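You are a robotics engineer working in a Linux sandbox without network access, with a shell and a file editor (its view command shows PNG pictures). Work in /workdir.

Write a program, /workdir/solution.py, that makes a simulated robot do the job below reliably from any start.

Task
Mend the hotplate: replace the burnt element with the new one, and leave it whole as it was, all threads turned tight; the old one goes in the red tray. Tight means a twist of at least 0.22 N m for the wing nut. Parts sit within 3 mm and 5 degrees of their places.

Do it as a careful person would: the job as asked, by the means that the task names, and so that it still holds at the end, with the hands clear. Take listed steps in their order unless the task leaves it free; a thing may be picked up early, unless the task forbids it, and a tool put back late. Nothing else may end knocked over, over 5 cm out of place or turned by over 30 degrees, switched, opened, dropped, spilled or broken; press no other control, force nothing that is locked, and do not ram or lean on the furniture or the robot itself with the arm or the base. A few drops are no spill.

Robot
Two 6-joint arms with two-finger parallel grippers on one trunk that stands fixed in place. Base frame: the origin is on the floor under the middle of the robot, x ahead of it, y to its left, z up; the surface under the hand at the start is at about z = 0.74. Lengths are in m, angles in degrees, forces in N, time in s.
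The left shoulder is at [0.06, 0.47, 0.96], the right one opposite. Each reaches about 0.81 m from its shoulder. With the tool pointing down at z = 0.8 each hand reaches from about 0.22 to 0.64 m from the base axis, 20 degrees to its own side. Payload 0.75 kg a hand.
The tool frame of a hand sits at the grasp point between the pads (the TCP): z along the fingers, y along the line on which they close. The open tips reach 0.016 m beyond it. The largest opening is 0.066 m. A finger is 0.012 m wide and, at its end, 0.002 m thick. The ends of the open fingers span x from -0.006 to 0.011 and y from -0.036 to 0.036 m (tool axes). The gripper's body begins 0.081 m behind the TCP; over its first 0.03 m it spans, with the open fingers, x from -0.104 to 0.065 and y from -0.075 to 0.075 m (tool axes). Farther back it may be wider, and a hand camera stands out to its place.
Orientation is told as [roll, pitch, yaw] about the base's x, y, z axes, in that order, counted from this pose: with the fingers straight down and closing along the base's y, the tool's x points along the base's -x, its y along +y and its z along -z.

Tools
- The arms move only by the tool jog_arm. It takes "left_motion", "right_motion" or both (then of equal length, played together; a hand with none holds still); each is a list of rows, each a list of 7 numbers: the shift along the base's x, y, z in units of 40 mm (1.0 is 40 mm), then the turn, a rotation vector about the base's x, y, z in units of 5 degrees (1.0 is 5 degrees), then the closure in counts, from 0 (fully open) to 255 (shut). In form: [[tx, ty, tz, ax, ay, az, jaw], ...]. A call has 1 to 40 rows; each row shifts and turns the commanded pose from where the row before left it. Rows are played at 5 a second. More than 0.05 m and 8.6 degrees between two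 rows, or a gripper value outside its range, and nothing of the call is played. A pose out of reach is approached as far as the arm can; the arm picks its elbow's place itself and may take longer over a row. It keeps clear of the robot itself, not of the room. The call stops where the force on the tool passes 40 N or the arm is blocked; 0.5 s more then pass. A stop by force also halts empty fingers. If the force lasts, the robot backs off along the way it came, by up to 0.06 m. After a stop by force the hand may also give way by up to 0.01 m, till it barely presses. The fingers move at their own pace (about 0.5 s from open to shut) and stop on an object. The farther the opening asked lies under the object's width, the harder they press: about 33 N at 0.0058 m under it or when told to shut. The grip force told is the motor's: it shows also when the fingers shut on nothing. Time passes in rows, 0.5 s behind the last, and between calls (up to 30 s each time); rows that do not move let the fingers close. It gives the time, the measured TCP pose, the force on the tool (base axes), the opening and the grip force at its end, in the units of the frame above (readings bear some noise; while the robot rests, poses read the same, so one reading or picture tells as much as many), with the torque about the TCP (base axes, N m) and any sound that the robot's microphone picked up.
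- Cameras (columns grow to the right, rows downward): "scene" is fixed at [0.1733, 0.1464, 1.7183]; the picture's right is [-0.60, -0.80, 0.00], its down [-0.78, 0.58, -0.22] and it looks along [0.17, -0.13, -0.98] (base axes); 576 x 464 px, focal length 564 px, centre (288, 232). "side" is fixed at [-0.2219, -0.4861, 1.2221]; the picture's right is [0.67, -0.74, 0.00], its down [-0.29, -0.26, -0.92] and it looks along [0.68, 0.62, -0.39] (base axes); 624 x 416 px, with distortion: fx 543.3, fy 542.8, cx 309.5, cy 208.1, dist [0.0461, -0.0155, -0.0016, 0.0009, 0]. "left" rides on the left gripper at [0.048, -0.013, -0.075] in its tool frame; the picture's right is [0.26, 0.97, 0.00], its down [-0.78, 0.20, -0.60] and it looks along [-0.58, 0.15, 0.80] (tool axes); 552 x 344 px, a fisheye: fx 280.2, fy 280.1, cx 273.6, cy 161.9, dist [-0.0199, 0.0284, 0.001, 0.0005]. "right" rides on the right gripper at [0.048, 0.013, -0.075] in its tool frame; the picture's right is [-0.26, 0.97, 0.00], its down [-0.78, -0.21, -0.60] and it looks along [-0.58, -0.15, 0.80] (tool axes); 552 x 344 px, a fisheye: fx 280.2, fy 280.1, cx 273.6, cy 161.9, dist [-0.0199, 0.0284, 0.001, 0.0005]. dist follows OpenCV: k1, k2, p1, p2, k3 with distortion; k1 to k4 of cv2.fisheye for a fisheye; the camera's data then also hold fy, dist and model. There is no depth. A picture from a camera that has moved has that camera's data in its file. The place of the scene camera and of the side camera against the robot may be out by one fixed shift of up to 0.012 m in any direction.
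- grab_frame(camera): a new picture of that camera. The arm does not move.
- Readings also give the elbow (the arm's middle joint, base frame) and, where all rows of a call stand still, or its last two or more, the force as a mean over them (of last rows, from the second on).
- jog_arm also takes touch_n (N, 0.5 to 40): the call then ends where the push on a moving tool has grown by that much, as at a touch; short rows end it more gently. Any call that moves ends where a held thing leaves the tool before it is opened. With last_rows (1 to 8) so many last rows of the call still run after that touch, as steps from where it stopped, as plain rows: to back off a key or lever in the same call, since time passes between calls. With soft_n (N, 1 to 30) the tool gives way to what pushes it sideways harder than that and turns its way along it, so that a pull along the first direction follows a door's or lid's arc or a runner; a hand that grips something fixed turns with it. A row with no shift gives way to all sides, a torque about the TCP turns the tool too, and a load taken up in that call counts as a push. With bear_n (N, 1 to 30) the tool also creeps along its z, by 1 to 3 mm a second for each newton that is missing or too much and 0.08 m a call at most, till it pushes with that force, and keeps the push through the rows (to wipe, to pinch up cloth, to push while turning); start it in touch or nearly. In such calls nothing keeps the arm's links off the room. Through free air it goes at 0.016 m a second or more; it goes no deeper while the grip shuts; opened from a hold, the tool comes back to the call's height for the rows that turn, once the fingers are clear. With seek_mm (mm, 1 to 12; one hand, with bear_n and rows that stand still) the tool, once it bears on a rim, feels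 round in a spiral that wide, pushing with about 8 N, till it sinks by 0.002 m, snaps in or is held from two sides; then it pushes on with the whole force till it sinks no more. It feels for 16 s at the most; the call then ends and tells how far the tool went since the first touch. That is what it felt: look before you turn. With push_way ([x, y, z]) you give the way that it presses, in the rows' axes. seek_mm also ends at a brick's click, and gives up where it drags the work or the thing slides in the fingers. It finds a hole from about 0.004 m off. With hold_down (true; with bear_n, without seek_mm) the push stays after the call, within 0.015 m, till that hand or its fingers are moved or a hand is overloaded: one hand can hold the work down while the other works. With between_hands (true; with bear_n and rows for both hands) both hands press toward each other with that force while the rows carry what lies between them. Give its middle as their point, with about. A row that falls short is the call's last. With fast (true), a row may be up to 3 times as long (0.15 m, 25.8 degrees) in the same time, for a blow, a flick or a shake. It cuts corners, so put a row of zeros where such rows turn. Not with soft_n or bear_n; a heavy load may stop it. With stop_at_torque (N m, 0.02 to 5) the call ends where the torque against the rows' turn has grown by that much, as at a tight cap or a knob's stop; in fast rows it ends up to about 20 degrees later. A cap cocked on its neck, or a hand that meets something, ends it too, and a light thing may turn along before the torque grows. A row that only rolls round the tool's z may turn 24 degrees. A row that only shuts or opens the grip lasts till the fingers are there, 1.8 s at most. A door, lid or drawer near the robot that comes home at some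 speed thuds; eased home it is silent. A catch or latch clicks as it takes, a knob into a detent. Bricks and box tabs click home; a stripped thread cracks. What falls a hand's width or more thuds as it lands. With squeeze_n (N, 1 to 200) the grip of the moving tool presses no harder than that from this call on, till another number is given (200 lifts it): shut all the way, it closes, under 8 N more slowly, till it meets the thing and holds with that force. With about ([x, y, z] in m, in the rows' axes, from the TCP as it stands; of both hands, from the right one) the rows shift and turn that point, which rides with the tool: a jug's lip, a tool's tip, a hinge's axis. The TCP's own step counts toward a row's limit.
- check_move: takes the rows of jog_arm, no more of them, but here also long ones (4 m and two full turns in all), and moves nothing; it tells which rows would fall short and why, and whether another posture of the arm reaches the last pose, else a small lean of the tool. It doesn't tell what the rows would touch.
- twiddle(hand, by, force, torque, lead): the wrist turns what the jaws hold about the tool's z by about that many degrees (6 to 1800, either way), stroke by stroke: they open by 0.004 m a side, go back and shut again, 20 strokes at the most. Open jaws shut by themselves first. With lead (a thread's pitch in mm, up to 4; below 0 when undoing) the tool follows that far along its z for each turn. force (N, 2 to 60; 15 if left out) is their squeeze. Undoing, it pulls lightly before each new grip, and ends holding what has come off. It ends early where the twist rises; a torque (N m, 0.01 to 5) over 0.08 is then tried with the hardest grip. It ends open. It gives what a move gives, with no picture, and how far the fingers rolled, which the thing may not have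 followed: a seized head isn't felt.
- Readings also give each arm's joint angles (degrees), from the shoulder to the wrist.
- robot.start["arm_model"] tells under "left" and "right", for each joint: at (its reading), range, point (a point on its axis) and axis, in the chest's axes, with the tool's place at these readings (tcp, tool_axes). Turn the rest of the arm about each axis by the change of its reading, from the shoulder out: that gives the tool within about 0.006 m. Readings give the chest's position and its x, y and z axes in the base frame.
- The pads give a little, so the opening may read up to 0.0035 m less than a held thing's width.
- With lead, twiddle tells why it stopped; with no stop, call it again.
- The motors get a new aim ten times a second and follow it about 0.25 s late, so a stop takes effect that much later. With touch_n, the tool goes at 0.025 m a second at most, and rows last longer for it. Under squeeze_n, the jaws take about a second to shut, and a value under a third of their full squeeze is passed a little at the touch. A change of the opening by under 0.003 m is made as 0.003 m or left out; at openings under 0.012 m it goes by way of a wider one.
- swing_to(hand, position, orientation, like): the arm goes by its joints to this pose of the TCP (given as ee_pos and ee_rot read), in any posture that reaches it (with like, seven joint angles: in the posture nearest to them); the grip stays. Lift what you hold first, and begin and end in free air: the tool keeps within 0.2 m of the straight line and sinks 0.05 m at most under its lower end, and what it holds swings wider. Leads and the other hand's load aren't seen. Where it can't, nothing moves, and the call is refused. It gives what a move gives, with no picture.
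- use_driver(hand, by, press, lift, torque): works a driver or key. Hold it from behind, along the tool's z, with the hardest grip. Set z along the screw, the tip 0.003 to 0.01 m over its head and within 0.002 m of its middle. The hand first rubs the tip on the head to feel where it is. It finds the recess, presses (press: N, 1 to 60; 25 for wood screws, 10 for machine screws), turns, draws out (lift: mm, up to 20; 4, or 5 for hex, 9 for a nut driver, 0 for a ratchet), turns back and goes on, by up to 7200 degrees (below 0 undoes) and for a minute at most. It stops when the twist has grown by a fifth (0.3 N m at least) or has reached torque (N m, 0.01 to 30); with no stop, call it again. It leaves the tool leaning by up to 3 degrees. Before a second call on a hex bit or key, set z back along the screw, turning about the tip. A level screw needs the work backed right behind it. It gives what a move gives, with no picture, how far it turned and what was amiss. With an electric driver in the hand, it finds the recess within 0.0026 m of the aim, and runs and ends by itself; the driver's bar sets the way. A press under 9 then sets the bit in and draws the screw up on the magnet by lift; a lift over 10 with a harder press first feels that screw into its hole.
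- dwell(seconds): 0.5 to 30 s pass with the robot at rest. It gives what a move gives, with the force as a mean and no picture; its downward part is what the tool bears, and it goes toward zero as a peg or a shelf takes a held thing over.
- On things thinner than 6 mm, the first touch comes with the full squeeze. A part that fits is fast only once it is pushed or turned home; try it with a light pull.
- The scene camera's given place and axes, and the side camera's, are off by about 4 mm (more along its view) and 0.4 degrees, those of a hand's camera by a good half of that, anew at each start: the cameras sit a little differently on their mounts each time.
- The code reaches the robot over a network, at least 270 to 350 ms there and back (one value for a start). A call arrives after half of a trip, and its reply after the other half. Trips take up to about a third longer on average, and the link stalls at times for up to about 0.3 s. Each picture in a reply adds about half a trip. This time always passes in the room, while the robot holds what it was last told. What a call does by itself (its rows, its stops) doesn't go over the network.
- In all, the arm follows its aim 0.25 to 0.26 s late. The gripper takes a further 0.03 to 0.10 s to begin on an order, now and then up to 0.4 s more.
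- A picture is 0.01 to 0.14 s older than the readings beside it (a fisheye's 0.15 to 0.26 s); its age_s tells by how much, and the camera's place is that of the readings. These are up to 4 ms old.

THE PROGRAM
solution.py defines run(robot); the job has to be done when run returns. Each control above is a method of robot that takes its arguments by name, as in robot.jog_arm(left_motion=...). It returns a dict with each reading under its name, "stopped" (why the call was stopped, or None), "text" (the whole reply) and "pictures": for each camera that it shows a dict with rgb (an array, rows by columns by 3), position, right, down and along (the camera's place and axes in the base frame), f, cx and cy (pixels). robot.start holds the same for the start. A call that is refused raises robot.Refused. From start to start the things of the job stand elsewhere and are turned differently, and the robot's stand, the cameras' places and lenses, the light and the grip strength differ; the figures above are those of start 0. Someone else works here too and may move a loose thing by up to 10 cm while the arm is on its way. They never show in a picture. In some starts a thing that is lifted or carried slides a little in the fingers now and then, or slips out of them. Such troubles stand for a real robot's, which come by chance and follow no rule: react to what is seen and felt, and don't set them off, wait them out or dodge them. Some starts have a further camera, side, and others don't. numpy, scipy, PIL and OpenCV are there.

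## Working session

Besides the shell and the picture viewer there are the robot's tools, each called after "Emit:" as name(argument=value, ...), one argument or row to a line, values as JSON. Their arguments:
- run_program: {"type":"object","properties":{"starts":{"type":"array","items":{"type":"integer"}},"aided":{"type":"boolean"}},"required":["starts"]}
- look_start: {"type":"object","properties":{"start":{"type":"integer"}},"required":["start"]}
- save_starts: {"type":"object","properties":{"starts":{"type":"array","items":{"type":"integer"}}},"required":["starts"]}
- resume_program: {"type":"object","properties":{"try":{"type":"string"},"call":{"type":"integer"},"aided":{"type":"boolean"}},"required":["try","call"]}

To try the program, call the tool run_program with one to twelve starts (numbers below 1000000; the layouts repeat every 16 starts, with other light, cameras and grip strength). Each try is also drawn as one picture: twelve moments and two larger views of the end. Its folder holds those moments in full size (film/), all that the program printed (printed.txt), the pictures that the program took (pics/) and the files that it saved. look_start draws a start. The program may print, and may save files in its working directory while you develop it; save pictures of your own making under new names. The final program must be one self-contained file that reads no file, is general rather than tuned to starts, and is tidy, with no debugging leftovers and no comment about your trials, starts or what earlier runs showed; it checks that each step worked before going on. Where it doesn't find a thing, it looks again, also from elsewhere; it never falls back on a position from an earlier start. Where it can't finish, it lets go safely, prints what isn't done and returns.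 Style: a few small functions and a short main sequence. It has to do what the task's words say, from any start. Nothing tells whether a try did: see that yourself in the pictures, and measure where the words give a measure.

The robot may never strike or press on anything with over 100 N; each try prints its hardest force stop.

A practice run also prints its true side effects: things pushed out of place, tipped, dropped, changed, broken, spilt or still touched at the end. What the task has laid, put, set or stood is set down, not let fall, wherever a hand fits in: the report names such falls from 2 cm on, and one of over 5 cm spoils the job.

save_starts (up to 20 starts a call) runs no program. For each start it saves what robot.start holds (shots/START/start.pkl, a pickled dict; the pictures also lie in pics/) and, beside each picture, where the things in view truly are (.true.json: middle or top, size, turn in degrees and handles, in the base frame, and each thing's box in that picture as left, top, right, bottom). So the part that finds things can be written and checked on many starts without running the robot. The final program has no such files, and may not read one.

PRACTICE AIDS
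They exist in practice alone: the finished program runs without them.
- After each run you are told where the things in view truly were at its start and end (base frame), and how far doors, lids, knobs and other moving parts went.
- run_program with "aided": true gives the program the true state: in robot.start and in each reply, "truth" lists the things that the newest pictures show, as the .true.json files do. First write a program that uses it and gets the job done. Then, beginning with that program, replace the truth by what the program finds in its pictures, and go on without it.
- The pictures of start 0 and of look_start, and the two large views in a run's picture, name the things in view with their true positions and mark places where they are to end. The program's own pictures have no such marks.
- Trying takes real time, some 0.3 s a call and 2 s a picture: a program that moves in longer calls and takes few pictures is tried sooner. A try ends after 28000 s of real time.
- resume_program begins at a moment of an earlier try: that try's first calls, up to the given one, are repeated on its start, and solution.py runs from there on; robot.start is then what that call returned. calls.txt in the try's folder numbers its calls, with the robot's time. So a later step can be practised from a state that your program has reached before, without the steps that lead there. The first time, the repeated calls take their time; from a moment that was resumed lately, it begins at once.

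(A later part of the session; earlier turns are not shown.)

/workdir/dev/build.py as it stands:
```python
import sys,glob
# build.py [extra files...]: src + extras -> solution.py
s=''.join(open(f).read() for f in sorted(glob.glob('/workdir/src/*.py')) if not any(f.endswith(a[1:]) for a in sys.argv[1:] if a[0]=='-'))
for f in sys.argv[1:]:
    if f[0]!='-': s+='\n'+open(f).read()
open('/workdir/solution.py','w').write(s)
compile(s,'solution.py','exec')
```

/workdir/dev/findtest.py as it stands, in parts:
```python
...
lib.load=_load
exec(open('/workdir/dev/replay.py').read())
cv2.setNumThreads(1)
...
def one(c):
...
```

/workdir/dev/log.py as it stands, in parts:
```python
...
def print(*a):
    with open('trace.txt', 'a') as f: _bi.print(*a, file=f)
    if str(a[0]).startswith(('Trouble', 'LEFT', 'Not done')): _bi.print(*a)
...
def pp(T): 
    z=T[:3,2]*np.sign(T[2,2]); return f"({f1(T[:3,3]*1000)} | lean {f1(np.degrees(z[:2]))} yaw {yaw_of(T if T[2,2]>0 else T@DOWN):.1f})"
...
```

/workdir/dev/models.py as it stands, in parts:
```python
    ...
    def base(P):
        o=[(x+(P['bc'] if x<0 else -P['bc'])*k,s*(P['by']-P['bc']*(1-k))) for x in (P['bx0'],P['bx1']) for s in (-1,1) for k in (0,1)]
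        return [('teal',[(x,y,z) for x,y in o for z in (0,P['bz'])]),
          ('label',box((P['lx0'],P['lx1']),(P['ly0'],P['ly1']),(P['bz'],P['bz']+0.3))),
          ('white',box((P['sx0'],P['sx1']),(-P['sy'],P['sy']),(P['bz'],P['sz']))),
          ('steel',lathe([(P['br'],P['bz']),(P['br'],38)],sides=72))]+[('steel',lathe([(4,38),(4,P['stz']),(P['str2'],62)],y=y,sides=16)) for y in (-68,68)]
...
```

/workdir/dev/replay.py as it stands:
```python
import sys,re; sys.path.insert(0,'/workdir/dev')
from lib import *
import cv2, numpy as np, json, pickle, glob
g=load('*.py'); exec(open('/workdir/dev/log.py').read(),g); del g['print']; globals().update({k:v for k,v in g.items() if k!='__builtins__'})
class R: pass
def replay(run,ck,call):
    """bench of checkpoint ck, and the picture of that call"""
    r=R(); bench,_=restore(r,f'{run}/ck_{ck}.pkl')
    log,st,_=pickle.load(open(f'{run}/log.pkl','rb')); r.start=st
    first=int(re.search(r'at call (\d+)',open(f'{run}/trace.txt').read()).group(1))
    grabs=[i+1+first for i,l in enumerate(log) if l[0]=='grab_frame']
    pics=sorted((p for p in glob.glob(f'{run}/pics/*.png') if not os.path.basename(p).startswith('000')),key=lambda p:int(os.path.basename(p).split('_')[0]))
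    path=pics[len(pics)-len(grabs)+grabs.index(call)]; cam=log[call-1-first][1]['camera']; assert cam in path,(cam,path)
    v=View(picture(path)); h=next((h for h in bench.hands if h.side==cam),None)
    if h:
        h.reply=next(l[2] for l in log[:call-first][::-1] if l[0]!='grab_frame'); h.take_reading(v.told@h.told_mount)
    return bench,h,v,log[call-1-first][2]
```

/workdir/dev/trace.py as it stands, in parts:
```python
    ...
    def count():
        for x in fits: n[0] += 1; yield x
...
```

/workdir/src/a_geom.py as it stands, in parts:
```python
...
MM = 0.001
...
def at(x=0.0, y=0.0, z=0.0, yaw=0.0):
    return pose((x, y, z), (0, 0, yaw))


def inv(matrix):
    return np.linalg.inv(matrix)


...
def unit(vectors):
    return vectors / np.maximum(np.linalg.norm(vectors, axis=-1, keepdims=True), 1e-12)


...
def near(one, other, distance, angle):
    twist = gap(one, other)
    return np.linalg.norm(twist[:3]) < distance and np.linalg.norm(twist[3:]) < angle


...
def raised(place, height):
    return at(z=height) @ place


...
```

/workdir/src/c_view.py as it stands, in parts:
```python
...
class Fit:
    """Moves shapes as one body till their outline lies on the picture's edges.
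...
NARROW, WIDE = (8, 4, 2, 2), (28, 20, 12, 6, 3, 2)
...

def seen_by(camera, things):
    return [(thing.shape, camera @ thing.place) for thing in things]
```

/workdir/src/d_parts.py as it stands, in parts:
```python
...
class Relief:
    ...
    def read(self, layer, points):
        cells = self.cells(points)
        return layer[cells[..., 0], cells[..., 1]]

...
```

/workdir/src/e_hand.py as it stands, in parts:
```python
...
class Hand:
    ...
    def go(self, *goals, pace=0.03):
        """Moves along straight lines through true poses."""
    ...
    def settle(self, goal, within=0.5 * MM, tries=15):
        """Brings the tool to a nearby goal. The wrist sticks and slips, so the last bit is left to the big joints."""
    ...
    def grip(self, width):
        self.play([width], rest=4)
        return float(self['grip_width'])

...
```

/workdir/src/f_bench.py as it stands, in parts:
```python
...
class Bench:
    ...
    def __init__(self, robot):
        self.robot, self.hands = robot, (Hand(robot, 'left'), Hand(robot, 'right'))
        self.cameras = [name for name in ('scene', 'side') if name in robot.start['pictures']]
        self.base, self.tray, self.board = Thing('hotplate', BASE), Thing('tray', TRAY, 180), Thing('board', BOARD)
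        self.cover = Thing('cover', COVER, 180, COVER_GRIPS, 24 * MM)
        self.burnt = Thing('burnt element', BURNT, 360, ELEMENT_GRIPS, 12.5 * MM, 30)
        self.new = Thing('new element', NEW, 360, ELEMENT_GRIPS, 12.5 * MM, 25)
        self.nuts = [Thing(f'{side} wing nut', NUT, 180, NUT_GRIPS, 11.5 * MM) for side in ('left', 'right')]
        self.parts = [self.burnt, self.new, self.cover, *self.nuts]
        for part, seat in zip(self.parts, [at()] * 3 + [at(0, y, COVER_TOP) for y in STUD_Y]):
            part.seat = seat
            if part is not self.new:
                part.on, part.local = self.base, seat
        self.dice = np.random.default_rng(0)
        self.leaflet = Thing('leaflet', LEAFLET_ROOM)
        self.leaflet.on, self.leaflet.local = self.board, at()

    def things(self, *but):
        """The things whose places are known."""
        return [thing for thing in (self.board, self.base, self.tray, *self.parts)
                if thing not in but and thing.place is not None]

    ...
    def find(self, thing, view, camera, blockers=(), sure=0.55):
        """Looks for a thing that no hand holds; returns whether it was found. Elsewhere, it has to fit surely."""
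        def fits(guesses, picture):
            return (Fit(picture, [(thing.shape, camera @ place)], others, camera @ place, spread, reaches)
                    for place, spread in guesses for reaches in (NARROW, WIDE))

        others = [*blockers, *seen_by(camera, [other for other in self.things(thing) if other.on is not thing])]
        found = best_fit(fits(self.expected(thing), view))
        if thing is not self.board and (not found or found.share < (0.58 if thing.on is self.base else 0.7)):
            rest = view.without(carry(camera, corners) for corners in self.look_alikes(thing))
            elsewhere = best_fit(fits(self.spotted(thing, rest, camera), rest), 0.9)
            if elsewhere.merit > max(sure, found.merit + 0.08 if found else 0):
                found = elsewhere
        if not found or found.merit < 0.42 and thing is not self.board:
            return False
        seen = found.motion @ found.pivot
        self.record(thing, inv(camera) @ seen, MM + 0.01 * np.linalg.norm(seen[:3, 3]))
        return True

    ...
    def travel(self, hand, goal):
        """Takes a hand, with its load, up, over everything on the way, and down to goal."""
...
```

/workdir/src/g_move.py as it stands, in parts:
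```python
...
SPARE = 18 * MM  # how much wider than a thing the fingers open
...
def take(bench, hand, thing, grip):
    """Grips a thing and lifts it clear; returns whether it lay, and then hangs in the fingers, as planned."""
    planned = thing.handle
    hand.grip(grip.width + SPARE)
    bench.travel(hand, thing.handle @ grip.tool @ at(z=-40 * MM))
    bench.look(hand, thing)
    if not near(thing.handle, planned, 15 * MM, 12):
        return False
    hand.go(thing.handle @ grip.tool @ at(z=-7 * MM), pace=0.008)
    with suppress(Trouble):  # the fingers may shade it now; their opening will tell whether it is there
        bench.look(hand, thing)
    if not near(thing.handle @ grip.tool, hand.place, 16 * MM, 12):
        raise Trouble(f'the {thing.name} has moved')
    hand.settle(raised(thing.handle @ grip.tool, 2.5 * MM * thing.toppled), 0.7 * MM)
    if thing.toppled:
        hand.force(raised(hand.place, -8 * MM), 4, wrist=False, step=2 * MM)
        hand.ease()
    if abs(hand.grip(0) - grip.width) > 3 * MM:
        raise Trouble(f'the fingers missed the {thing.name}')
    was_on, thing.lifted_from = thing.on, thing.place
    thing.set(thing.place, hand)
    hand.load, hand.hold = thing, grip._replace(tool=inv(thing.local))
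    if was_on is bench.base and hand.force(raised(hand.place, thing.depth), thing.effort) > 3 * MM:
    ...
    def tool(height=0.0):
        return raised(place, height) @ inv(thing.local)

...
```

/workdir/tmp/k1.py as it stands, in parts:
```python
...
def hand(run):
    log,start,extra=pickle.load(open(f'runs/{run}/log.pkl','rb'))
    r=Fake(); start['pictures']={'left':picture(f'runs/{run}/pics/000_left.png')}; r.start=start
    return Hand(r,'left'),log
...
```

View /workdir/tmp/tr35.png

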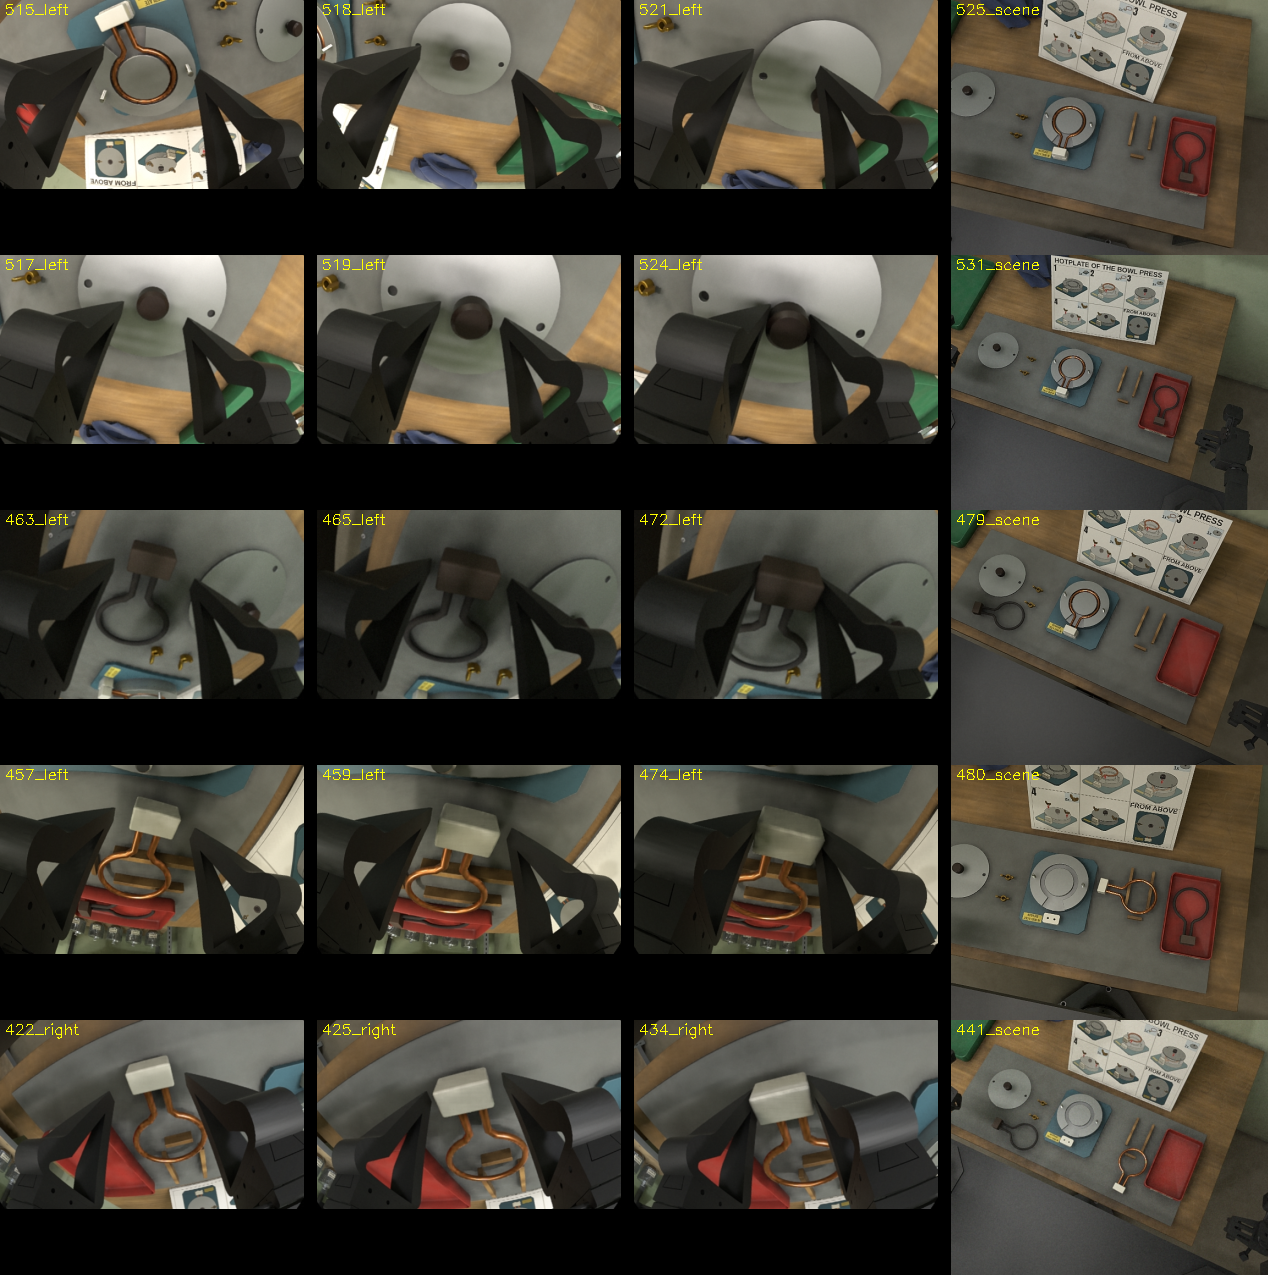

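```bash
cd /workdir && python3 - <<'EOF'
def sub(path, old, new):
    s=open(path).read(); assert s.count(old)==1,(path,old,s.count(old)); open(path,'w').write(s.replace(old,new))
sub('src/g_move.py','''    planned = thing.handle
    hand.grip(grip.width + SPARE)
    bench.travel(hand, thing.handle @ grip.tool @ at(z=-40 * MM))
''','''    def tool(back=0.0):
        return thing.handle @ grip.tool @ at(z=-back)

    planned = thing.handle
    hand.grip(grip.width + SPARE)
    bench.travel(hand, tool(40 * MM))
''')
sub('src/g_move.py','''    hand.go(thing.handle @ grip.tool @ at(z=-7 * MM), pace=0.008)
''','''    hand.go(tool(7 * MM), pace=0.008)
''')
sub('src/g_move.py','''    if not near(thing.handle @ grip.tool, hand.place, 16 * MM, 12):
''','''    if not near(tool(7 * MM), hand.place, 16 * MM, 12):
''')
sub('src/g_move.py','''    hand.settle(raised(thing.handle @ grip.tool, 2.5 * MM * thing.toppled), 0.7 * MM)
''','''    hand.settle(raised(tool(), 2.5 * MM * thing.toppled), 0.7 * MM)
''')
sub('src/f_bench.py','''        def fits(guesses, picture):
            return (Fit(picture, [(thing.shape, camera @ place)], others, camera @ place, spread, reaches)
                    for place, spread in guesses for reaches in (NARROW, WIDE))

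        others = [*blockers, *seen_by(camera, [other for other in self.things(thing) if other.on is not thing])]
''','''        def fits(guesses, picture):
            tried = (Fit(picture, [(thing.shape, camera @ place)], others, camera @ place, spread, reaches)
                     for place, spread in guesses for reaches in (NARROW, WIDE))
            return (fit for fit in tried if not any(in_line(fit.motion @ fit.pivot, twin) for twin in twins))

        others = [*blockers, *seen_by(camera, [other for other in self.things(thing) if other.on is not thing])]
        twins = [place for shape, place in others if shape is thing.shape]
''')
sub('src/f_bench.py','''            if elsewhere.merit > max(sure, found.merit + 0.08 if found else 0):
''','''            if elsewhere and elsewhere.merit > max(sure, found.merit + 0.08 if found else 0):
''')
sub('src/c_view.py','''def seen_by(camera, things):
''','''def in_line(one, other):
    """Whether two poses in a camera's frame lie on the same line of sight."""
    return np.linalg.norm(np.cross(unit(one[:3, 3]), other[:3, 3])) < 10 * MM


def seen_by(camera, things):
''')
EOF
diff -r src src_old6; grep -n "def unit" -A4 src/a_geom.py
cat > dev/twin.py <<'EOF'
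exec(open('/workdir/dev/replay.py').read())
import re
run='runs/036_start425'
ck=[m for m in re.findall(r'checkpoint (\d+) at call (\d+)',open(f'{run}/trace.txt').read())]; print(ck)
b,h,v,rep=replay(run,7,543)
H=lambda T: pp(inv(b.base.place)@T)
print([H(n.place) for n in b.nuts])
for n in b.nuts:
    print(n.name,b.find(n,v,inv(v.told),[],0.55),H(n.place))
print([(t['centre'],t['yaw']) for t in rep['truth'] if t['name']=='wing nut'], pp(b.base.place))
EOF
python3 dev/twin.py; sed -n 1,60p dev/findtest.py; sed -n 1,30p dev/surv.py
```

```text
diff -r src/c_view.py src_old6/c_view.py
195,199d194
< def in_line(one, other):
<     """Whether two poses in a camera's frame lie on the same line of sight."""
<     return np.linalg.norm(np.cross(unit(one[:3, 3]), other[:3, 3])) < 10 * MM
< 
< 
diff -r src/f_bench.py src_old6/f_bench.py
98,100c98,99
<             tried = (Fit(picture, [(thing.shape, camera @ place)], others, camera @ place, spread, reaches)
<                      for place, spread in guesses for reaches in (NARROW, WIDE))
<             return (fit for fit in tried if not any(in_line(fit.motion @ fit.pivot, twin) for twin in twins))
---
>             return (Fit(picture, [(thing.shape, camera @ place)], others, camera @ place, spread, reaches)
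>                     for place, spread in guesses for reaches in (NARROW, WIDE))
103d101
<         twins = [place for shape, place in others if shape is thing.shape]
108c106
<             if elsewhere and elsewhere.merit > max(sure, found.merit + 0.08 if found else 0):
---
>             if elsewhere.merit > max(sure, found.merit + 0.08 if found else 0):
diff -r src/g_move.py src_old6/g_move.py
82,84d81
<     def tool(back=0.0):
<         return thing.handle @ grip.tool @ at(z=-back)
< 
87c84
<     bench.travel(hand, tool(40 * MM))
---
>     bench.travel(hand, thing.handle @ grip.tool @ at(z=-40 * MM))
91c88
<     hand.go(tool(7 * MM), pace=0.008)
---
>     hand.go(thing.handle @ grip.tool @ at(z=-7 * MM), pace=0.008)
94c91
<     if not near(tool(7 * MM), hand.place, 16 * MM, 12):
---
>     if not near(thing.handle @ grip.tool, hand.place, 16 * MM, 12):
96c93
<     hand.settle(raised(tool(), 2.5 * MM * thing.toppled), 0.7 * MM)
---
>     hand.settle(raised(thing.handle @ grip.tool, 2.5 * MM * thing.toppled), 0.7 * MM)
57:def unit(vectors):
58-    return vectors / np.maximum(np.linalg.norm(vectors, axis=-1, keepdims=True), 1e-12)
59-
60-
61-def gap(goal, now):
[('0', '0'), ('1', '140'), ('2', '315'), ('3', '362'), ('4', '424'), ('5', '499'), ('6', '499'), ('7', '533'), ('8', '699'), ('9', '874')]
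['(-8.0 173.6 0.5 | lean 2.2 1.6 yaw 1.5)', '(-70.2 171.8 -0.5 | lean 0.7 0.5 yaw 0.6)']
left wing nut True (21.9 127.6 0.4 | lean 2.2 1.8 yaw 4.8)
right wing nut True (-68.9 174.1 0.6 | lean 3.4 -1.0 yaw 2.7)
[([0.461, 0.205, 0.763], -85.0), ([0.371, 0.251, 0.763], 91.0)] (445.1 88.0 752.0 | lean 0.0 0.0 yaw 0.5)
# findtest.py [srcdir]: finds loose parts from scratch in recorded fixed-camera pictures
import os; os.environ['OMP_NUM_THREADS']=os.environ['OPENBLAS_NUM_THREADS']='1'
import sys; sys.path.insert(0,'/workdir/dev')
import lib,glob
SRC=sys.argv[1] if len(sys.argv)>1 else 'src'
def _load(p='*.py'):
    g={}
    for f in sorted(glob.glob(f'/workdir/{SRC}/*.py')): exec(compile(open(f).read(),f,'exec'),g)
    return g
lib.load=_load
exec(open('/workdir/dev/replay.py').read())
cv2.setNumThreads(1)
from multiprocessing import Pool
def cases():
    for d in sorted(glob.glob('runs/018_*')+glob.glob('runs/02[0-9]_*')):
        if not os.path.exists(d+'/log.pkl'): continue
        log,st,_=pickle.load(open(d+'/log.pkl','rb'))
        if st['t']>0: continue
        grabs=[i for i,l in enumerate(log) if l[0]=='grab_frame']
        pics=sorted((p for p in glob.glob(f'{d}/pics/*.png') if not os.path.basename(p).startswith('000')),key=lambda p:int(os.path.basename(p).split('_')[0]))
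        pics=pics[len(pics)-len(grabs):]
        sc=[(p,log[i][2].get('truth'),i+1) for p,i in zip(pics,grabs) if log[i][1]['camera']=='scene' and 'truth' in log[i][2]]
        last=None
        for p,t,i in sc:
            key=[(x['name'],np.round(x.get('centre',0),2).tolist()) for x in t]
            if key!=last and (last is not None or '018' not in d): yield p,t,i
            last=key
S0=pickle.load(open('shots/2/start.pkl','rb'))
MER=[]
def _bf(*a,_f=best_fit):
    r=_f(*a); MER.append(r.merit if r else 0); return r
g['best_fit']=_bf
def one(c):
    p,truth,i=c; r=R(); r.start=S0; b=Bench(r); v=View(picture(p)); cam=inv(v.told); out=[]
    T={}
    for t in truth: T.setdefault(t['name'],[]).append(t)
    cc=next((T[k][0]['centre'] for k in ('hotplate',) if k in T),None)
    for x in b.parts: x.on=x.local=None
    if not (b.find(b.base,v,cam) and b.find(b.tray,v,cam) and b.find(b.board,v,cam)): return [(p,'base','MISS','')]
    bc=T['repair board'][0]['centre'] if 'repair board' in T else next(t['centre'] for t in json.load(open(f"shots/{int(re.search(r'start(\d+)',p).group(1))%16}/pics/000_scene.true.json"))['things'] if t['name']=='repair board')
    shift=b.base.place[:2,3]-(bc[0]+.04,bc[1])
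    if np.linalg.norm(shift)>.03: return [(p,'base','WRONG','')]
    tr={b.new:T.get('new element',[None])[0],b.burnt:T.get('burnt element',[None])[0],b.cover:T.get('plate cover',[None])[0]}
    for n,t in zip(b.nuts,T.get('wing nut',[])+[None]*2): tr[n]=t
    def place(x,t):
        off={NEW:(.031,0,-.036),BURNT:(.031,0,-.036),COVER:(0,0,-.056),NUT:(0,0,-.011)}[x.shape]
        return at(*(np.array(t['centre'])+(*shift,0)),t['yaw']+90)@at(*off)
    for x,t in tr.items():
        if t: x.set(place(x,t),None)
    for x,t in tr.items():
        if t and np.linalg.norm(np.array(t['centre'][:2])+shift-b.base.place[:2,3])<.075 or t and t['centre'][2]>.81: continue
        if not t and x is not b.nuts[1] or os.environ.get("ONLY","") not in x.name: continue
        keep=x.local; x.on=x.local=None
        del MER[:]; ok=b.find(x,v,cam); m=max(MER,default=0)
        if t:
            v2=copy(v); v2.rgb=v.without([carry(cam@keep,np.vstack(x.shape.pieces)*1.25-x.shape.middle*.25)]).rgb; got=x.on,x.local; x.on=x.local=None; del MER[:]; ok2=b.find(x,v2,cam); out.append((p,x.name,'ok-hidden' if not ok2 else 'GHOST',pp(inv(b.base.place)@x.place) if ok2 else '',i,round(max(MER,default=0),2))); x.on,x.local=got
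        if not t: res='FALSE' if ok else 'ok-'
        elif not ok: res='MISS' if v.inside(v.project(carry(cam,carry(keep,x.shape.sketch)))).all() else 'ok-'
        else:
            e=np.linalg.norm(carry(x.place,x.shape.middle)[:2]-carry(keep,x.shape.middle)[:2]); ey=abs(wrap(yaw_of(x.place)-yaw_of(keep),x.period))
exec(open('/workdir/dev/replay.py').read())
import time
for s in sorted(int(os.path.basename(d)) for d in glob.glob('shots/*')):
    r=R(); r.start=pickle.load(open(f'shots/{s}/start.pkl','rb')); b=Bench(r)
    T={t['name']:t for t in json.load(open(f'shots/{s}/pics/000_scene.true.json'))['things']}
    used=[]
    def sights():
        for cam in b.cameras:
            v=View(r.start['pictures'][cam]); used.append(cam); yield v,inv(v.told),[]
    b.sights=sights; t=time.time()
    try: b.survey(b.nuts[0]); msg=''
    except Trouble as e: msg=str(e)
    c=T['repair board']['centre']; n=T.get('new element'); out=''
    if b.base.place is not None: out+='base '+f1(gap(b.base.place,at(c[0]+.04,c[1],.752))[[0,1,5]]*(1000,1000,1))
    if b.new.place is not None and n:
        mid=carry(b.new.place,(-.031,0,.035)); out+=f" new {f1((mid[:2]-n['centre'][:2])*1000)} yaw {wrap(yaw_of(b.new.place)-n['yaw']-90):.0f} tilt {tilt_of(b.new.place):.0f}/{n['tilt']}"
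    print(s,used,out,msg,f'{time.time()-t:.1f}s')
```

```bash
cd /workdir && nproc && (ONLY=nut timeout 270 python3 dev/findtest.py src 2>&1 | tail -12 | cut -c1-220); echo ---- old; (ONLY=nut timeout 270 python3 dev/findtest.py src_old6 2>&1 | tail -12 | cut -c1-220)
```

```text
2
181 pictures
---- old
('ing nut', 'ok-hidden') [0.19 0.24 0.33 0.52 0.53]
runs/018_start2/pics/471_scene.png right wing nut MISS  419 0.47
runs/020_start23/pics/401_scene.png left wing nut GHOST (169.7 -105.7 -2.9 | lean 18.7 54.2 yaw -19.9) 351 0.56
runs/020_start23/pics/401_scene.png right wing nut GHOST (169.7 -105.7 -2.9 | lean 18.7 54.2 yaw -19.9) 351 0.56
runs/021_start18/pics/605_scene.png right wing nut MISS  548 0.32
runs/021_start18/pics/830_scene.png right wing nut MISS  768 0.34
runs/021_start18/pics/1091_scene.png right wing nut MISS  1025 0.31
runs/021_start18/pics/1195_scene.png right wing nut MISS  1128 0.26
runs/021_start27/pics/424_scene.png left wing nut MISS  374 0.19
runs/023_start52/pics/521_scene.png right wing nut MISS  467 0.43
runs/023_start55/pics/364_scene.png left wing nut GHOST (167.2 -101.6 0.6 | lean -46.0 34.0 yaw -119.6) 316 0.56
runs/023_start55/pics/364_scene.png right wing nut GHOST (167.2 -101.6 0.6 | lean -46.0 34.0 yaw -119.6) 316 0.56
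```

```bash
cd /workdir && sed -n 1,12p dev/mock.py | cut -c1-200; tail -15 dev/mock.py | cut -c1-200; python3 dev/relook.py 035_start511 511 "[(-10,150),(-70,150)]" "[(652,655,657,660,662),(681,684,686,689,691)]" | cut -c1-200
```

```text
# mock.py SEED N [layouts]: the whole job on a purely kinematic robot with random calibration errors; perception is stubbed
import sys,time,traceback; sys.path.insert(0,'/workdir/dev')
from lib import *
import numpy as np, json, pickle
g=load('*.py'); globals().update(g)
Arm.lag=lambda self,tool,way: np.zeros(6)
class Fake:
    class Refused(Exception): pass
    def __init__(s,start):
        s.start=start; s.reply=dict(start); s.reply['stopped']=None; s.reply['text']=''; s.arms={k:Arm(start,k) for k in ('left','right')}
        s.cmd={k:a.rest for k,a in s.arms.items()}; s.shut=0.; s.notes={}
    def note(s,k,v): s.notes[k]=max(s.notes.get(k,-9),round(float(v),3))
  for s in layouts:
    rng=np.random.default_rng([int(sys.argv[1]),rep,s]); r=Fake(pickle.load(open(f'shots/{s}/start.pkl','rb')))
    T={t['name']:t for t in json.load(open(f'shots/{s}/pics/000_scene.true.json'))['things']}
    a=rng.uniform(0,6.283); d=rng.uniform(.008,.022)*np.array([np.cos(a),np.sin(a)]); D=at(*d)
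    b=Bench(r); c=T['repair board']['centre']; H=D@at(c[0]+.04,c[1],.752)
    b.true={k:np.r_[rng.normal(0,[1,.7,.7,3,1.7,1]),d+rng.normal(0,.005,2),rng.normal(0,.004)] for k in ('left','right')}
    b.base.set(H,None); b.board.set(H,None); b.tray.set(H@TRAY_ON_BOARD,None)
    e=T['new element']; p=D@at(*e['centre'][:2],.8,e['yaw']+90)@at(.031)
    b.new.set(b.relief(0,b.new).rested(NEW,p),None); b.park(*b.hands); n+=1
    for step,th in job(b):
        try: step(b,th)
        except Trouble as e:
            print('TROUBLE layout',s,'rep',rep,step.__name__,th.name,e,[f.name for f in traceback.extract_tb(e.__traceback__)][-5:],{k:(v[6:8]*1000).round().tolist() for k,v in b.true.items()},flush=T
    if r.notes: print('layout',s,'rep',rep,r.notes,flush=True)
print('jobs',n)
calibrated True
652 survey ['0.87/585', '0.86/427', '0.97/304', '0.90/827', '0.96/139', '0.99/141'] ['(-4.2 155.0 1.3 | lean 2.6 -1.1 yaw 2.6)', '(-65.6 155.9 1.3 | lean 2.6 -0.6 yaw 1.7)']
655 ['0.88/520', '0.90/521'] hand moved 0.9 -7.6 -1.3 0.4 -2.0 0.8 hand (-49.5 50.9 205.3 | lean -0.9 0.5 yaw -40.9) nut (-4.2 155.0 1.3 | lean 2.6 -1.1 yaw 2.6) 
657 ['0.90/399', '0.97/136'] hand moved 0.1 1.7 -0.4 -0.2 0.1 -0.1 hand (-50.9 170.9 156.6 | lean -1.0 0.5 yaw -25.3) nut (-7.9 150.5 -1.2 | lean -0.7 -0.4 yaw 1.0) 
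660 ['0.56/45', '0.90/135'] hand moved 0.0 0.0 0.0 -0.0 0.0 -0.0 hand (-7.0 148.1 67.4 | lean -1.4 0.0 yaw 0.6) nut (-8.0 150.7 -0.3 | lean 0.2 1.0 yaw 0.8) 
662 ['0.94/18', '0.88/134'] hand moved 0.0 0.0 0.0 0.0 0.0 -0.0 hand (-3.5 148.5 36.9 | lean -0.9 1.4 yaw 0.7) nut (-8.2 151.0 -0.9 | lean 0.6 1.1 yaw 1.0) 
    gaps (np.float64(1.5), '-4.5 2.9 -15.7 0.3 1.4 0.3')
681 survey ['0.89/585', '0.82/427', '0.94/304', '0.89/827', '0.98/140', '0.98/140'] ['(-4.1 155.3 1.0 | lean 2.3 -1.4 yaw 2.9)', '(-65.4 156.5 0.4 | lean 2.9 -0.3 yaw 1.9)']
684 ['0.90/542', '0.90/543'] hand moved -0.2 -1.2 0.8 0.2 -0.2 0.1 hand (-64.0 46.1 208.4 | lean -1.1 0.3 yaw -41.2) nut (-4.1 155.3 1.0 | lean 2.3 -1.4 yaw 2.9) 
686 ['0.91/384', '0.94/136'] hand moved -0.1 0.6 -0.6 -0.1 0.2 0.0 hand (-50.2 173.8 154.9 | lean -0.9 0.4 yaw -25.6) nut (-7.6 150.5 -2.1 | lean -0.4 -1.4 yaw 1.4) 
689 ['0.65/51', '0.95/136'] hand moved 0.0 0.0 0.0 0.0 0.0 -0.0 hand (-6.5 147.9 67.1 | lean -1.3 -1.0 yaw 1.3) nut (-8.4 150.5 -0.5 | lean 0.5 0.6 yaw 1.0) 
691 ['0.79/19', '0.92/134'] hand moved 0.0 0.0 0.0 -0.0 0.0 -0.0 hand (-4.7 148.6 36.9 | lean -0.7 1.1 yaw 0.8) nut (-8.3 151.2 -1.1 | lean 0.9 0.5 yaw 1.3) 
    gaps (np.float64(1.8), '-3.2 2.8 -16.0 0.7 1.6 0.5')
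```

```bash
cd /workdir && pkill -f dev/findtest.py
python3 dev/build.py && md5sum solution.py && diff dev/final_v3.py solution.py | grep -c '^[<>]'; time (ONLY=nut python3 dev/findtest.py src > tmp/ft_new.txt 2>&1); cut -c1-200 tmp/ft_new.txt
```

```text
138129df631512409534c267297c8dca  solution.py
24
181 pictures
[(('ing nut', 'GHOST'), 4), (('ing nut', 'MISS'), 7), (('ing nut', 'ok'), 76), (('ing nut', 'ok-'), 1), (('ing nut', 'ok-hidden'), 79)]
('ing nut', 'GHOST') [0.56 0.56 0.56 0.56 0.56]
('ing nut', 'MISS') [0.19 0.23 0.32 0.45 0.47]
('ing nut', 'ok') [0.57 0.69 0.78 0.8  0.82]
('ing nut', 'ok-') [0.23 0.23 0.23 0.23 0.23]
('ing nut', 'ok-hidden') [0.19 0.24 0.33 0.52 0.53]
runs/018_start2/pics/471_scene.png right wing nut MISS  419 0.47
runs/020_start23/pics/401_scene.png left wing nut GHOST (169.7 -105.7 -2.9 | lean 18.7 54.2 yaw -19.9) 351 0.56
runs/020_start23/pics/401_scene.png right wing nut GHOST (169.7 -105.7 -2.9 | lean 18.7 54.2 yaw -19.9) 351 0.56
runs/021_start18/pics/605_scene.png right wing nut MISS  548 0.32
runs/021_start18/pics/830_scene.png right wing nut MISS  768 0.34
runs/021_start18/pics/1091_scene.png right wing nut MISS  1025 0.31
runs/021_start18/pics/1195_scene.png right wing nut MISS  1128 0.26
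runs/021_start27/pics/424_scene.png left wing nut MISS  374 0.19
runs/023_start52/pics/521_scene.png right wing nut MISS  467 0.43
runs/023_start55/pics/364_scene.png left wing nut GHOST (167.2 -101.6 0.6 | lean -46.0 34.0 yaw -119.6) 316 0.56
runs/023_start55/pics/364_scene.png right wing nut GHOST (167.2 -101.6 0.6 | lean -46.0 34.0 yaw -119.6) 316 0.56
real	4m40.444s
user	9m8.484s
sys	0m2.881s
```

```bash
cd /workdir && md5sum solution.py && timeout 500 python3 dev/mock.py 77 1 2>&1 | tail -8 | cut -c1-200; echo "exit ${PIPESTATUS[0]}"
```

```text
138129df631512409534c267297c8dca  solution.py
jobs 16
exit 0
```

Emit:
run_program(
  starts=[608,609,610,611,612,613,614,615,616,617,618,619],
)

```text
start 608: the program ran to its end; ended at 1441 s after 786 calls; force stops 0; side effects: none; picture: runs/038_start608/film.png
truly, at the start (base frame, m): new element middle [0.373, -0.037, 0.774], turned -80.0 degrees; plate cover middle [0.39, 0.18, 0.808], turned -90.0 degrees; wing nut middle [0.39, 0.248, 0.806], turned -90.0 degrees; wing nut middle [0.39, 0.112, 0.806], turned -90.0 degrees; burnt element middle [0.359, 0.18, 0.788], turned -90.0 degrees; hot tray top [0.37, -0.187, 0.756], turned -90.0 degrees; hotplate middle [0.37, 0.18, 0.783], turned -90.0 degrees; repair board middle [0.35, 0.18, 0.754], turned -90.0 degrees; red tray middle [0.37, -0.187, 0.767], turned -90.0 degrees; hotplate leaflet middle [0.648, 0.064, 0.873], turned -91.0 degrees
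truly, at the end (base frame, m): new element middle [0.358, 0.181, 0.788], turned -90.0 degrees; plate cover middle [0.39, 0.181, 0.808], turned -90.0 degrees; wing nut middle [0.389, 0.249, 0.806], turned -129.0 degrees; wing nut middle [0.389, 0.113, 0.806], turned -112.0 degrees; burnt element middle [0.371, -0.182, 0.768], turned -89.0 degrees; hot tray top [0.37, -0.187, 0.756], turned -90.0 degrees; red tray middle [0.37, -0.187, 0.767], turned -90.0 degrees; hotplate middle [0.369, 0.181, 0.783], turned -90.0 degrees; repair board middle [0.35, 0.18, 0.754], turned -90.0 degrees

start 609: the program ran to its end; ended at 1492 s after 793 calls; force stops 0; side effects: none; picture: runs/038_start609/film.png
truly, at the start (base frame, m): new element middle [0.389, -0.09, 0.774], turned -90.0 degrees; plate cover middle [0.39, 0.13, 0.808], turned -90.0 degrees; wing nut middle [0.39, 0.198, 0.806], turned -90.0 degrees; wing nut middle [0.39, 0.062, 0.806], turned -90.0 degrees; burnt element middle [0.359, 0.13, 0.788], turned -90.0 degrees; hot tray top [0.37, -0.237, 0.756], turned -90.0 degrees; hotplate middle [0.37, 0.13, 0.783], turned -90.0 degrees; repair board middle [0.35, 0.13, 0.754], turned -90.0 degrees; red tray middle [0.37, -0.237, 0.767], turned -90.0 degrees
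truly, at the end (base frame, m): new element middle [0.355, 0.133, 0.788], turned -90.0 degrees; plate cover middle [0.386, 0.134, 0.808], turned -90.0 degrees; wing nut middle [0.386, 0.201, 0.806], turned -173.0 degrees; wing nut middle [0.386, 0.065, 0.806], turned -176.0 degrees; burnt element middle [0.37, -0.234, 0.768], turned -90.0 degrees; hot tray top [0.37, -0.236, 0.756], turned -90.0 degrees; red tray middle [0.37, -0.236, 0.767], turned -90.0 degrees; hotplate middle [0.366, 0.133, 0.783], turned -90.0 degrees; repair board middle [0.349, 0.131, 0.754], turned -90.0 degrees

start 610: the program ran to its end; ended at 1502 s after 823 calls; force stops 0; side effects: none; picture: runs/038_start610/film.png
truly, at the start (base frame, m): new element middle [0.355, 0.017, 0.774], turned -74.0 degrees; plate cover middle [0.39, 0.23, 0.808], turned -90.0 degrees; wing nut middle [0.39, 0.298, 0.806], turned -90.0 degrees; wing nut middle [0.39, 0.162, 0.806], turned -90.0 degrees; burnt element middle [0.359, 0.23, 0.788], turned -90.0 degrees; hot tray top [0.37, -0.137, 0.756], turned -90.0 degrees; red tray middle [0.37, -0.137, 0.767], turned -90.0 degrees; hotplate middle [0.37, 0.23, 0.783], turned -90.0 degrees; repair board middle [0.35, 0.23, 0.754], turned -90.0 degrees; hotplate leaflet middle [0.667, 0.219, 0.873], turned -91.0 degrees
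truly, at the end (base frame, m): new element middle [0.36, 0.229, 0.788], turned -90.0 degrees; plate cover middle [0.392, 0.229, 0.808], turned -90.0 degrees; wing nut middle [0.391, 0.297, 0.806], turned -109.0 degrees; wing nut middle [0.391, 0.161, 0.806], turned -171.0 degrees; burnt element middle [0.37, -0.137, 0.768], turned -90.0 degrees; hot tray top [0.371, -0.138, 0.756], turned -90.0 degrees; hotplate middle [0.371, 0.229, 0.783], turned -90.0 degrees; repair board middle [0.351, 0.229, 0.754], turned -90.0 degrees; red tray middle [0.371, -0.138, 0.767], turned -90.0 degrees

start 611: the program ran to its end; ended at 1421 s after 763 calls; force stops 0; side effects: none; picture: runs/038_start611/film.png
truly, at the start (base frame, m): new element middle [0.389, -0.04, 0.774], turned -90.0 degrees; plate cover middle [0.39, 0.18, 0.808], turned -90.0 degrees; wing nut middle [0.39, 0.248, 0.806], turned -90.0 degrees; wing nut middle [0.39, 0.112, 0.806], turned -90.0 degrees; burnt element middle [0.359, 0.18, 0.788], turned -90.0 degrees; hot tray top [0.37, -0.187, 0.756], turned -90.0 degrees; red tray middle [0.37, -0.187, 0.767], turned -90.0 degrees; hotplate middle [0.37, 0.18, 0.783], turned -90.0 degrees; repair board middle [0.35, 0.18, 0.754], turned -90.0 degrees; hotplate leaflet middle [0.66, 0.099, 0.873], turned -92.0 degrees
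truly, at the end (base frame, m): new element middle [0.36, 0.18, 0.788], turned -90.0 degrees; plate cover middle [0.391, 0.179, 0.808], turned -90.0 degrees; wing nut middle [0.391, 0.247, 0.806], turned -131.0 degrees; wing nut middle [0.391, 0.111, 0.806], turned -108.0 degrees; burnt element middle [0.371, -0.186, 0.768], turned -90.0 degrees; hot tray top [0.371, -0.187, 0.756], turned -90.0 degrees; hotplate middle [0.371, 0.18, 0.783], turned -90.0 degrees; red tray middle [0.371, -0.187, 0.767], turned -90.0 degrees; repair board middle [0.351, 0.18, 0.754], turned -90.0 degrees

start 612: the program ran to its end; ended at 1495 s after 788 calls; force stops 0; side effects: none; picture: runs/038_start612/film.png
truly, at the start (base frame, m): new element middle [0.389, -0.09, 0.774], turned -90.0 degrees; plate cover middle [0.39, 0.13, 0.808], turned -90.0 degrees; wing nut middle [0.39, 0.198, 0.806], turned -90.0 degrees; wing nut middle [0.39, 0.062, 0.806], turned -90.0 degrees; burnt element middle [0.359, 0.13, 0.788], turned -90.0 degrees; hot tray top [0.37, -0.237, 0.756], turned -90.0 degrees; hotplate middle [0.37, 0.13, 0.783], turned -90.0 degrees; red tray middle [0.37, -0.237, 0.767], turned -90.0 degrees; repair board middle [0.35, 0.13, 0.754], turned -90.0 degrees; hotplate leaflet middle [0.67, 0.124, 0.873], turned -93.0 degrees
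truly, at the end (base frame, m): new element middle [0.36, 0.13, 0.788], turned -90.0 degrees; plate cover middle [0.392, 0.129, 0.808], turned -90.0 degrees; wing nut middle [0.391, 0.198, 0.806], turned -113.0 degrees; wing nut middle [0.391, 0.062, 0.806], turned -124.0 degrees; burnt element middle [0.372, -0.236, 0.768], turned -90.0 degrees; hot tray top [0.371, -0.237, 0.756], turned -90.0 degrees; red tray middle [0.371, -0.237, 0.767], turned -90.0 degrees; hotplate middle [0.371, 0.13, 0.783], turned -90.0 degrees; repair board middle [0.351, 0.13, 0.754], turned -90.0 degrees

start 613: the program ran to its end; ended at 1540 s after 857 calls; force stops 0; side effects: none; picture: runs/038_start613/film.png
truly, at the start (base frame, m): new element middle [0.333, -0.061, 0.764], turned -7.0 degrees; plate cover middle [0.44, 0.13, 0.808], turned -90.0 degrees; wing nut middle [0.44, 0.198, 0.806], turned -90.0 degrees; wing nut middle [0.44, 0.062, 0.806], turned -90.0 degrees; burnt element middle [0.409, 0.13, 0.788], turned -90.0 degrees; hot tray top [0.42, -0.237, 0.756], turned -90.0 degrees; hotplate middle [0.42, 0.13, 0.783], turned -90.0 degrees; repair board middle [0.4, 0.13, 0.754], turned -90.0 degrees; red tray middle [0.42, -0.237, 0.767], turned -90.0 degrees; hotplate leaflet middle [0.721, 0.074, 0.873], turned -84.0 degrees
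truly, at the end (base frame, m): new element middle [0.409, 0.13, 0.788], turned -90.0 degrees; plate cover middle [0.439, 0.13, 0.808], turned -90.0 degrees; wing nut middle [0.44, 0.198, 0.806], turned -120.0 degrees; wing nut middle [0.439, 0.062, 0.806], turned -153.0 degrees; burnt element middle [0.419, -0.237, 0.768], turned -90.0 degrees; hot tray top [0.42, -0.237, 0.756], turned -90.0 degrees; red tray middle [0.42, -0.237, 0.767], turned -90.0 degrees; hotplate middle [0.42, 0.13, 0.783], turned -90.0 degrees; repair board middle [0.4, 0.13, 0.754], turned -90.0 degrees

start 614: the program ran to its end; ended at 1599 s after 845 calls; force stops 0; side effects: none; picture: runs/038_start614/film.png
truly, at the start (base frame, m): new element middle [0.471, -0.05, 0.771], turned 104.0 degrees; plate cover middle [0.44, 0.13, 0.808], turned -90.0 degrees; wing nut middle [0.44, 0.198, 0.806], turned -90.0 degrees; wing nut middle [0.44, 0.062, 0.806], turned -90.0 degrees; burnt element middle [0.409, 0.13, 0.788], turned -90.0 degrees; hot tray top [0.42, -0.237, 0.756], turned -90.0 degrees; hotplate middle [0.42, 0.13, 0.783], turned -90.0 degrees; repair board middle [0.4, 0.13, 0.754], turned -90.0 degrees; red tray middle [0.42, -0.237, 0.767], turned -90.0 degrees; hotplate leaflet middle [0.711, 0.135, 0.873], turned -87.0 degrees
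truly, at the end (base frame, m): new element middle [0.41, 0.129, 0.788], turned -90.0 degrees; plate cover middle [0.442, 0.129, 0.808], turned -90.0 degrees; wing nut middle [0.441, 0.197, 0.806], turned -131.0 degrees; wing nut middle [0.441, 0.061, 0.806], turned 176.0 degrees; burnt element middle [0.419, -0.236, 0.768], turned -90.0 degrees; hot tray top [0.421, -0.237, 0.756], turned -90.0 degrees; red tray middle [0.421, -0.237, 0.767], turned -90.0 degrees; hotplate middle [0.421, 0.129, 0.783], turned -90.0 degrees; repair board middle [0.401, 0.13, 0.754], turned -90.0 degrees

start 615: the program ran to its end; ended at 1350 s after 725 calls; force stops 0; side effects: none; picture: runs/038_start615/film.png
truly, at the start (base frame, m): new element middle [0.387, -0.053, 0.771], turned -78.0 degrees; plate cover middle [0.39, 0.13, 0.808], turned -90.0 degrees; wing nut middle [0.39, 0.198, 0.806], turned -90.0 degrees; wing nut middle [0.39, 0.062, 0.806], turned -90.0 degrees; burnt element middle [0.359, 0.13, 0.788], turned -90.0 degrees; hot tray top [0.37, -0.237, 0.756], turned -90.0 degrees; red tray middle [0.37, -0.237, 0.767], turned -90.0 degrees; hotplate middle [0.37, 0.13, 0.783], turned -90.0 degrees; repair board middle [0.35, 0.13, 0.754], turned -90.0 degrees; hotplate leaflet middle [0.647, 0.114, 0.873], turned -96.0 degrees
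truly, at the end (base frame, m): new element middle [0.357, 0.132, 0.788], turned -90.0 degrees; plate cover middle [0.388, 0.133, 0.808], turned -90.0 degrees; wing nut middle [0.387, 0.201, 0.806], turned -114.0 degrees; wing nut middle [0.388, 0.065, 0.806], turned -126.0 degrees; burnt element middle [0.374, -0.234, 0.768], turned 91.0 degrees; hot tray top [0.37, -0.236, 0.756], turned -90.0 degrees; red tray middle [0.37, -0.236, 0.767], turned -90.0 degrees; hotplate middle [0.368, 0.133, 0.783], turned -90.0 degrees; repair board middle [0.35, 0.131, 0.754], turned -90.0 degrees

start 616: the program ran to its end; ended at 1397 s after 749 calls; force stops 0; side effects: none; picture: runs/038_start616/film.png
truly, at the start (base frame, m): new element middle [0.496, 0.011, 0.77], turned -86.0 degrees; plate cover middle [0.49, 0.18, 0.808], turned -90.0 degrees; wing nut middle [0.49, 0.248, 0.806], turned -90.0 degrees; wing nut middle [0.49, 0.112, 0.806], turned -90.0 degrees; burnt element middle [0.459, 0.18, 0.788], turned -90.0 degrees; hot tray top [0.47, -0.187, 0.756], turned -90.0 degrees; red tray middle [0.47, -0.187, 0.767], turned -90.0 degrees; hotplate middle [0.47, 0.18, 0.783], turned -90.0 degrees; repair board middle [0.45, 0.18, 0.754], turned -90.0 degrees
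truly, at the end (base frame, m): new element middle [0.459, 0.18, 0.788], turned -90.0 degrees; plate cover middle [0.49, 0.181, 0.808], turned -90.0 degrees; wing nut middle [0.49, 0.248, 0.806], turned 74.0 degrees; wing nut middle [0.49, 0.112, 0.806], turned -127.0 degrees; burnt element middle [0.47, -0.186, 0.768], turned -90.0 degrees; hot tray top [0.47, -0.187, 0.756], turned -90.0 degrees; repair board middle [0.45, 0.18, 0.754], turned -90.0 degrees; hotplate middle [0.47, 0.18, 0.783], turned -90.0 degrees; red tray middle [0.47, -0.187, 0.767], turned -90.0 degrees

start 617: the program ran to its end; ended at 609 s after 297 calls; force stops 0; side effects: none; picture: runs/038_start617/film.png
truly, at the start (base frame, m): new element middle [0.439, -0.14, 0.774], turned -90.0 degrees; plate cover middle [0.44, 0.08, 0.808], turned -90.0 degrees; wing nut middle [0.44, 0.148, 0.806], turned -90.0 degrees; wing nut middle [0.44, 0.012, 0.806], turned -90.0 degrees; burnt element middle [0.409, 0.08, 0.788], turned -90.0 degrees; hot tray top [0.42, -0.287, 0.756], turned -90.0 degrees; hotplate middle [0.42, 0.08, 0.783], turned -90.0 degrees; repair board middle [0.4, 0.08, 0.754], turned -90.0 degrees; red tray middle [0.42, -0.287, 0.767], turned -90.0 degrees
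truly, at the end (base frame, m): new element middle [0.439, -0.14, 0.774], turned -90.0 degrees; plate cover middle [0.44, 0.081, 0.808], turned -90.0 degrees; wing nut middle [0.432, 0.272, 0.763], turned -89.0 degrees; wing nut middle [0.467, -0.071, 0.759], turned 137.0 degrees; burnt element middle [0.409, 0.08, 0.788], turned -90.0 degrees; hot tray top [0.42, -0.287, 0.756], turned -90.0 degrees; red tray middle [0.42, -0.287, 0.767], turned -90.0 degrees; hotplate middle [0.42, 0.08, 0.783], turned -90.0 degrees; repair board middle [0.4, 0.08, 0.754], turned -90.0 degrees
Trouble: the left camera does not see the right wing nut.
Trouble: no hand can bring the right wing nut to its place.
Trouble: no hand can bring the right wing nut to its place.
Trouble: no hand can bring the right wing nut to its place.
Trouble: no hand can bring the right wing nut to its place.
Trouble: no hand can bring the right wing nut to its place.
Trouble: no hand can bring the right wing nut to its place.
Trouble: no hand can bring the right wing nut to its place.
Not done: take off the right wing nut.
Not done: take off the cover.
Not done: take out the burnt element.
Not done: put in the new element.
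Not done: discard the burnt element.
Not done: put in the cover.
Not done: screw on the left wing nut.
Not done: screw on the right wing nut.
Not done: check on the burnt element.

start 618: the program ran to its end; ended at 1660 s after 866 calls; force stops 0; side effects: none; picture: runs/038_start618/film.png
truly, at the start (base frame, m): new element middle [0.353, -0.092, 0.77], turned -77.0 degrees; plate cover middle [0.44, 0.08, 0.808], turned -90.0 degrees; wing nut middle [0.44, 0.148, 0.806], turned -90.0 degrees; wing nut middle [0.44, 0.012, 0.806], turned -90.0 degrees; burnt element middle [0.409, 0.08, 0.788], turned -90.0 degrees; hot tray top [0.42, -0.287, 0.756], turned -90.0 degrees; hotplate middle [0.42, 0.08, 0.783], turned -90.0 degrees; repair board middle [0.4, 0.08, 0.754], turned -90.0 degrees; red tray middle [0.42, -0.287, 0.767], turned -90.0 degrees
truly, at the end (base frame, m): new element middle [0.409, 0.08, 0.788], turned -90.0 degrees; plate cover middle [0.44, 0.08, 0.808], turned -90.0 degrees; wing nut middle [0.439, 0.148, 0.806], turned -130.0 degrees; wing nut middle [0.44, 0.012, 0.806], turned 9.0 degrees; burnt element middle [0.419, -0.287, 0.768], turned -90.0 degrees; hot tray top [0.42, -0.287, 0.756], turned -90.0 degrees; red tray middle [0.42, -0.287, 0.767], turned -90.0 degrees; hotplate middle [0.42, 0.08, 0.783], turned -90.0 degrees; repair board middle [0.4, 0.08, 0.754], turned -90.0 degrees

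start 619: the program ran to its end; ended at 1431 s after 765 calls; force stops 0; side effects: none; picture: runs/038_start619/film.png
truly, at the start (base frame, m): new element middle [0.389, -0.19, 0.774], turned -90.0 degrees; plate cover middle [0.39, 0.03, 0.808], turned -90.0 degrees; wing nut middle [0.39, 0.098, 0.806], turned -90.0 degrees; wing nut middle [0.39, -0.038, 0.806], turned -90.0 degrees; burnt element middle [0.359, 0.03, 0.788], turned -90.0 degrees; hot tray top [0.37, -0.337, 0.756], turned -90.0 degrees; hotplate middle [0.37, 0.03, 0.783], turned -90.0 degrees; repair board middle [0.35, 0.03, 0.754], turned -90.0 degrees; hotplate leaflet middle [0.662, -0.021, 0.873], turned -93.0 degrees; red tray middle [0.37, -0.337, 0.767], turned -90.0 degrees
truly, at the end (base frame, m): new element middle [0.359, 0.031, 0.788], turned -90.0 degrees; plate cover middle [0.39, 0.031, 0.808], turned -90.0 degrees; wing nut middle [0.39, 0.098, 0.806], turned -144.0 degrees; wing nut middle [0.39, -0.038, 0.806], turned 40.0 degrees; burnt element middle [0.371, -0.335, 0.768], turned -90.0 degrees; hot tray top [0.37, -0.337, 0.756], turned -90.0 degrees; red tray middle [0.37, -0.337, 0.767], turned -90.0 degrees
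```

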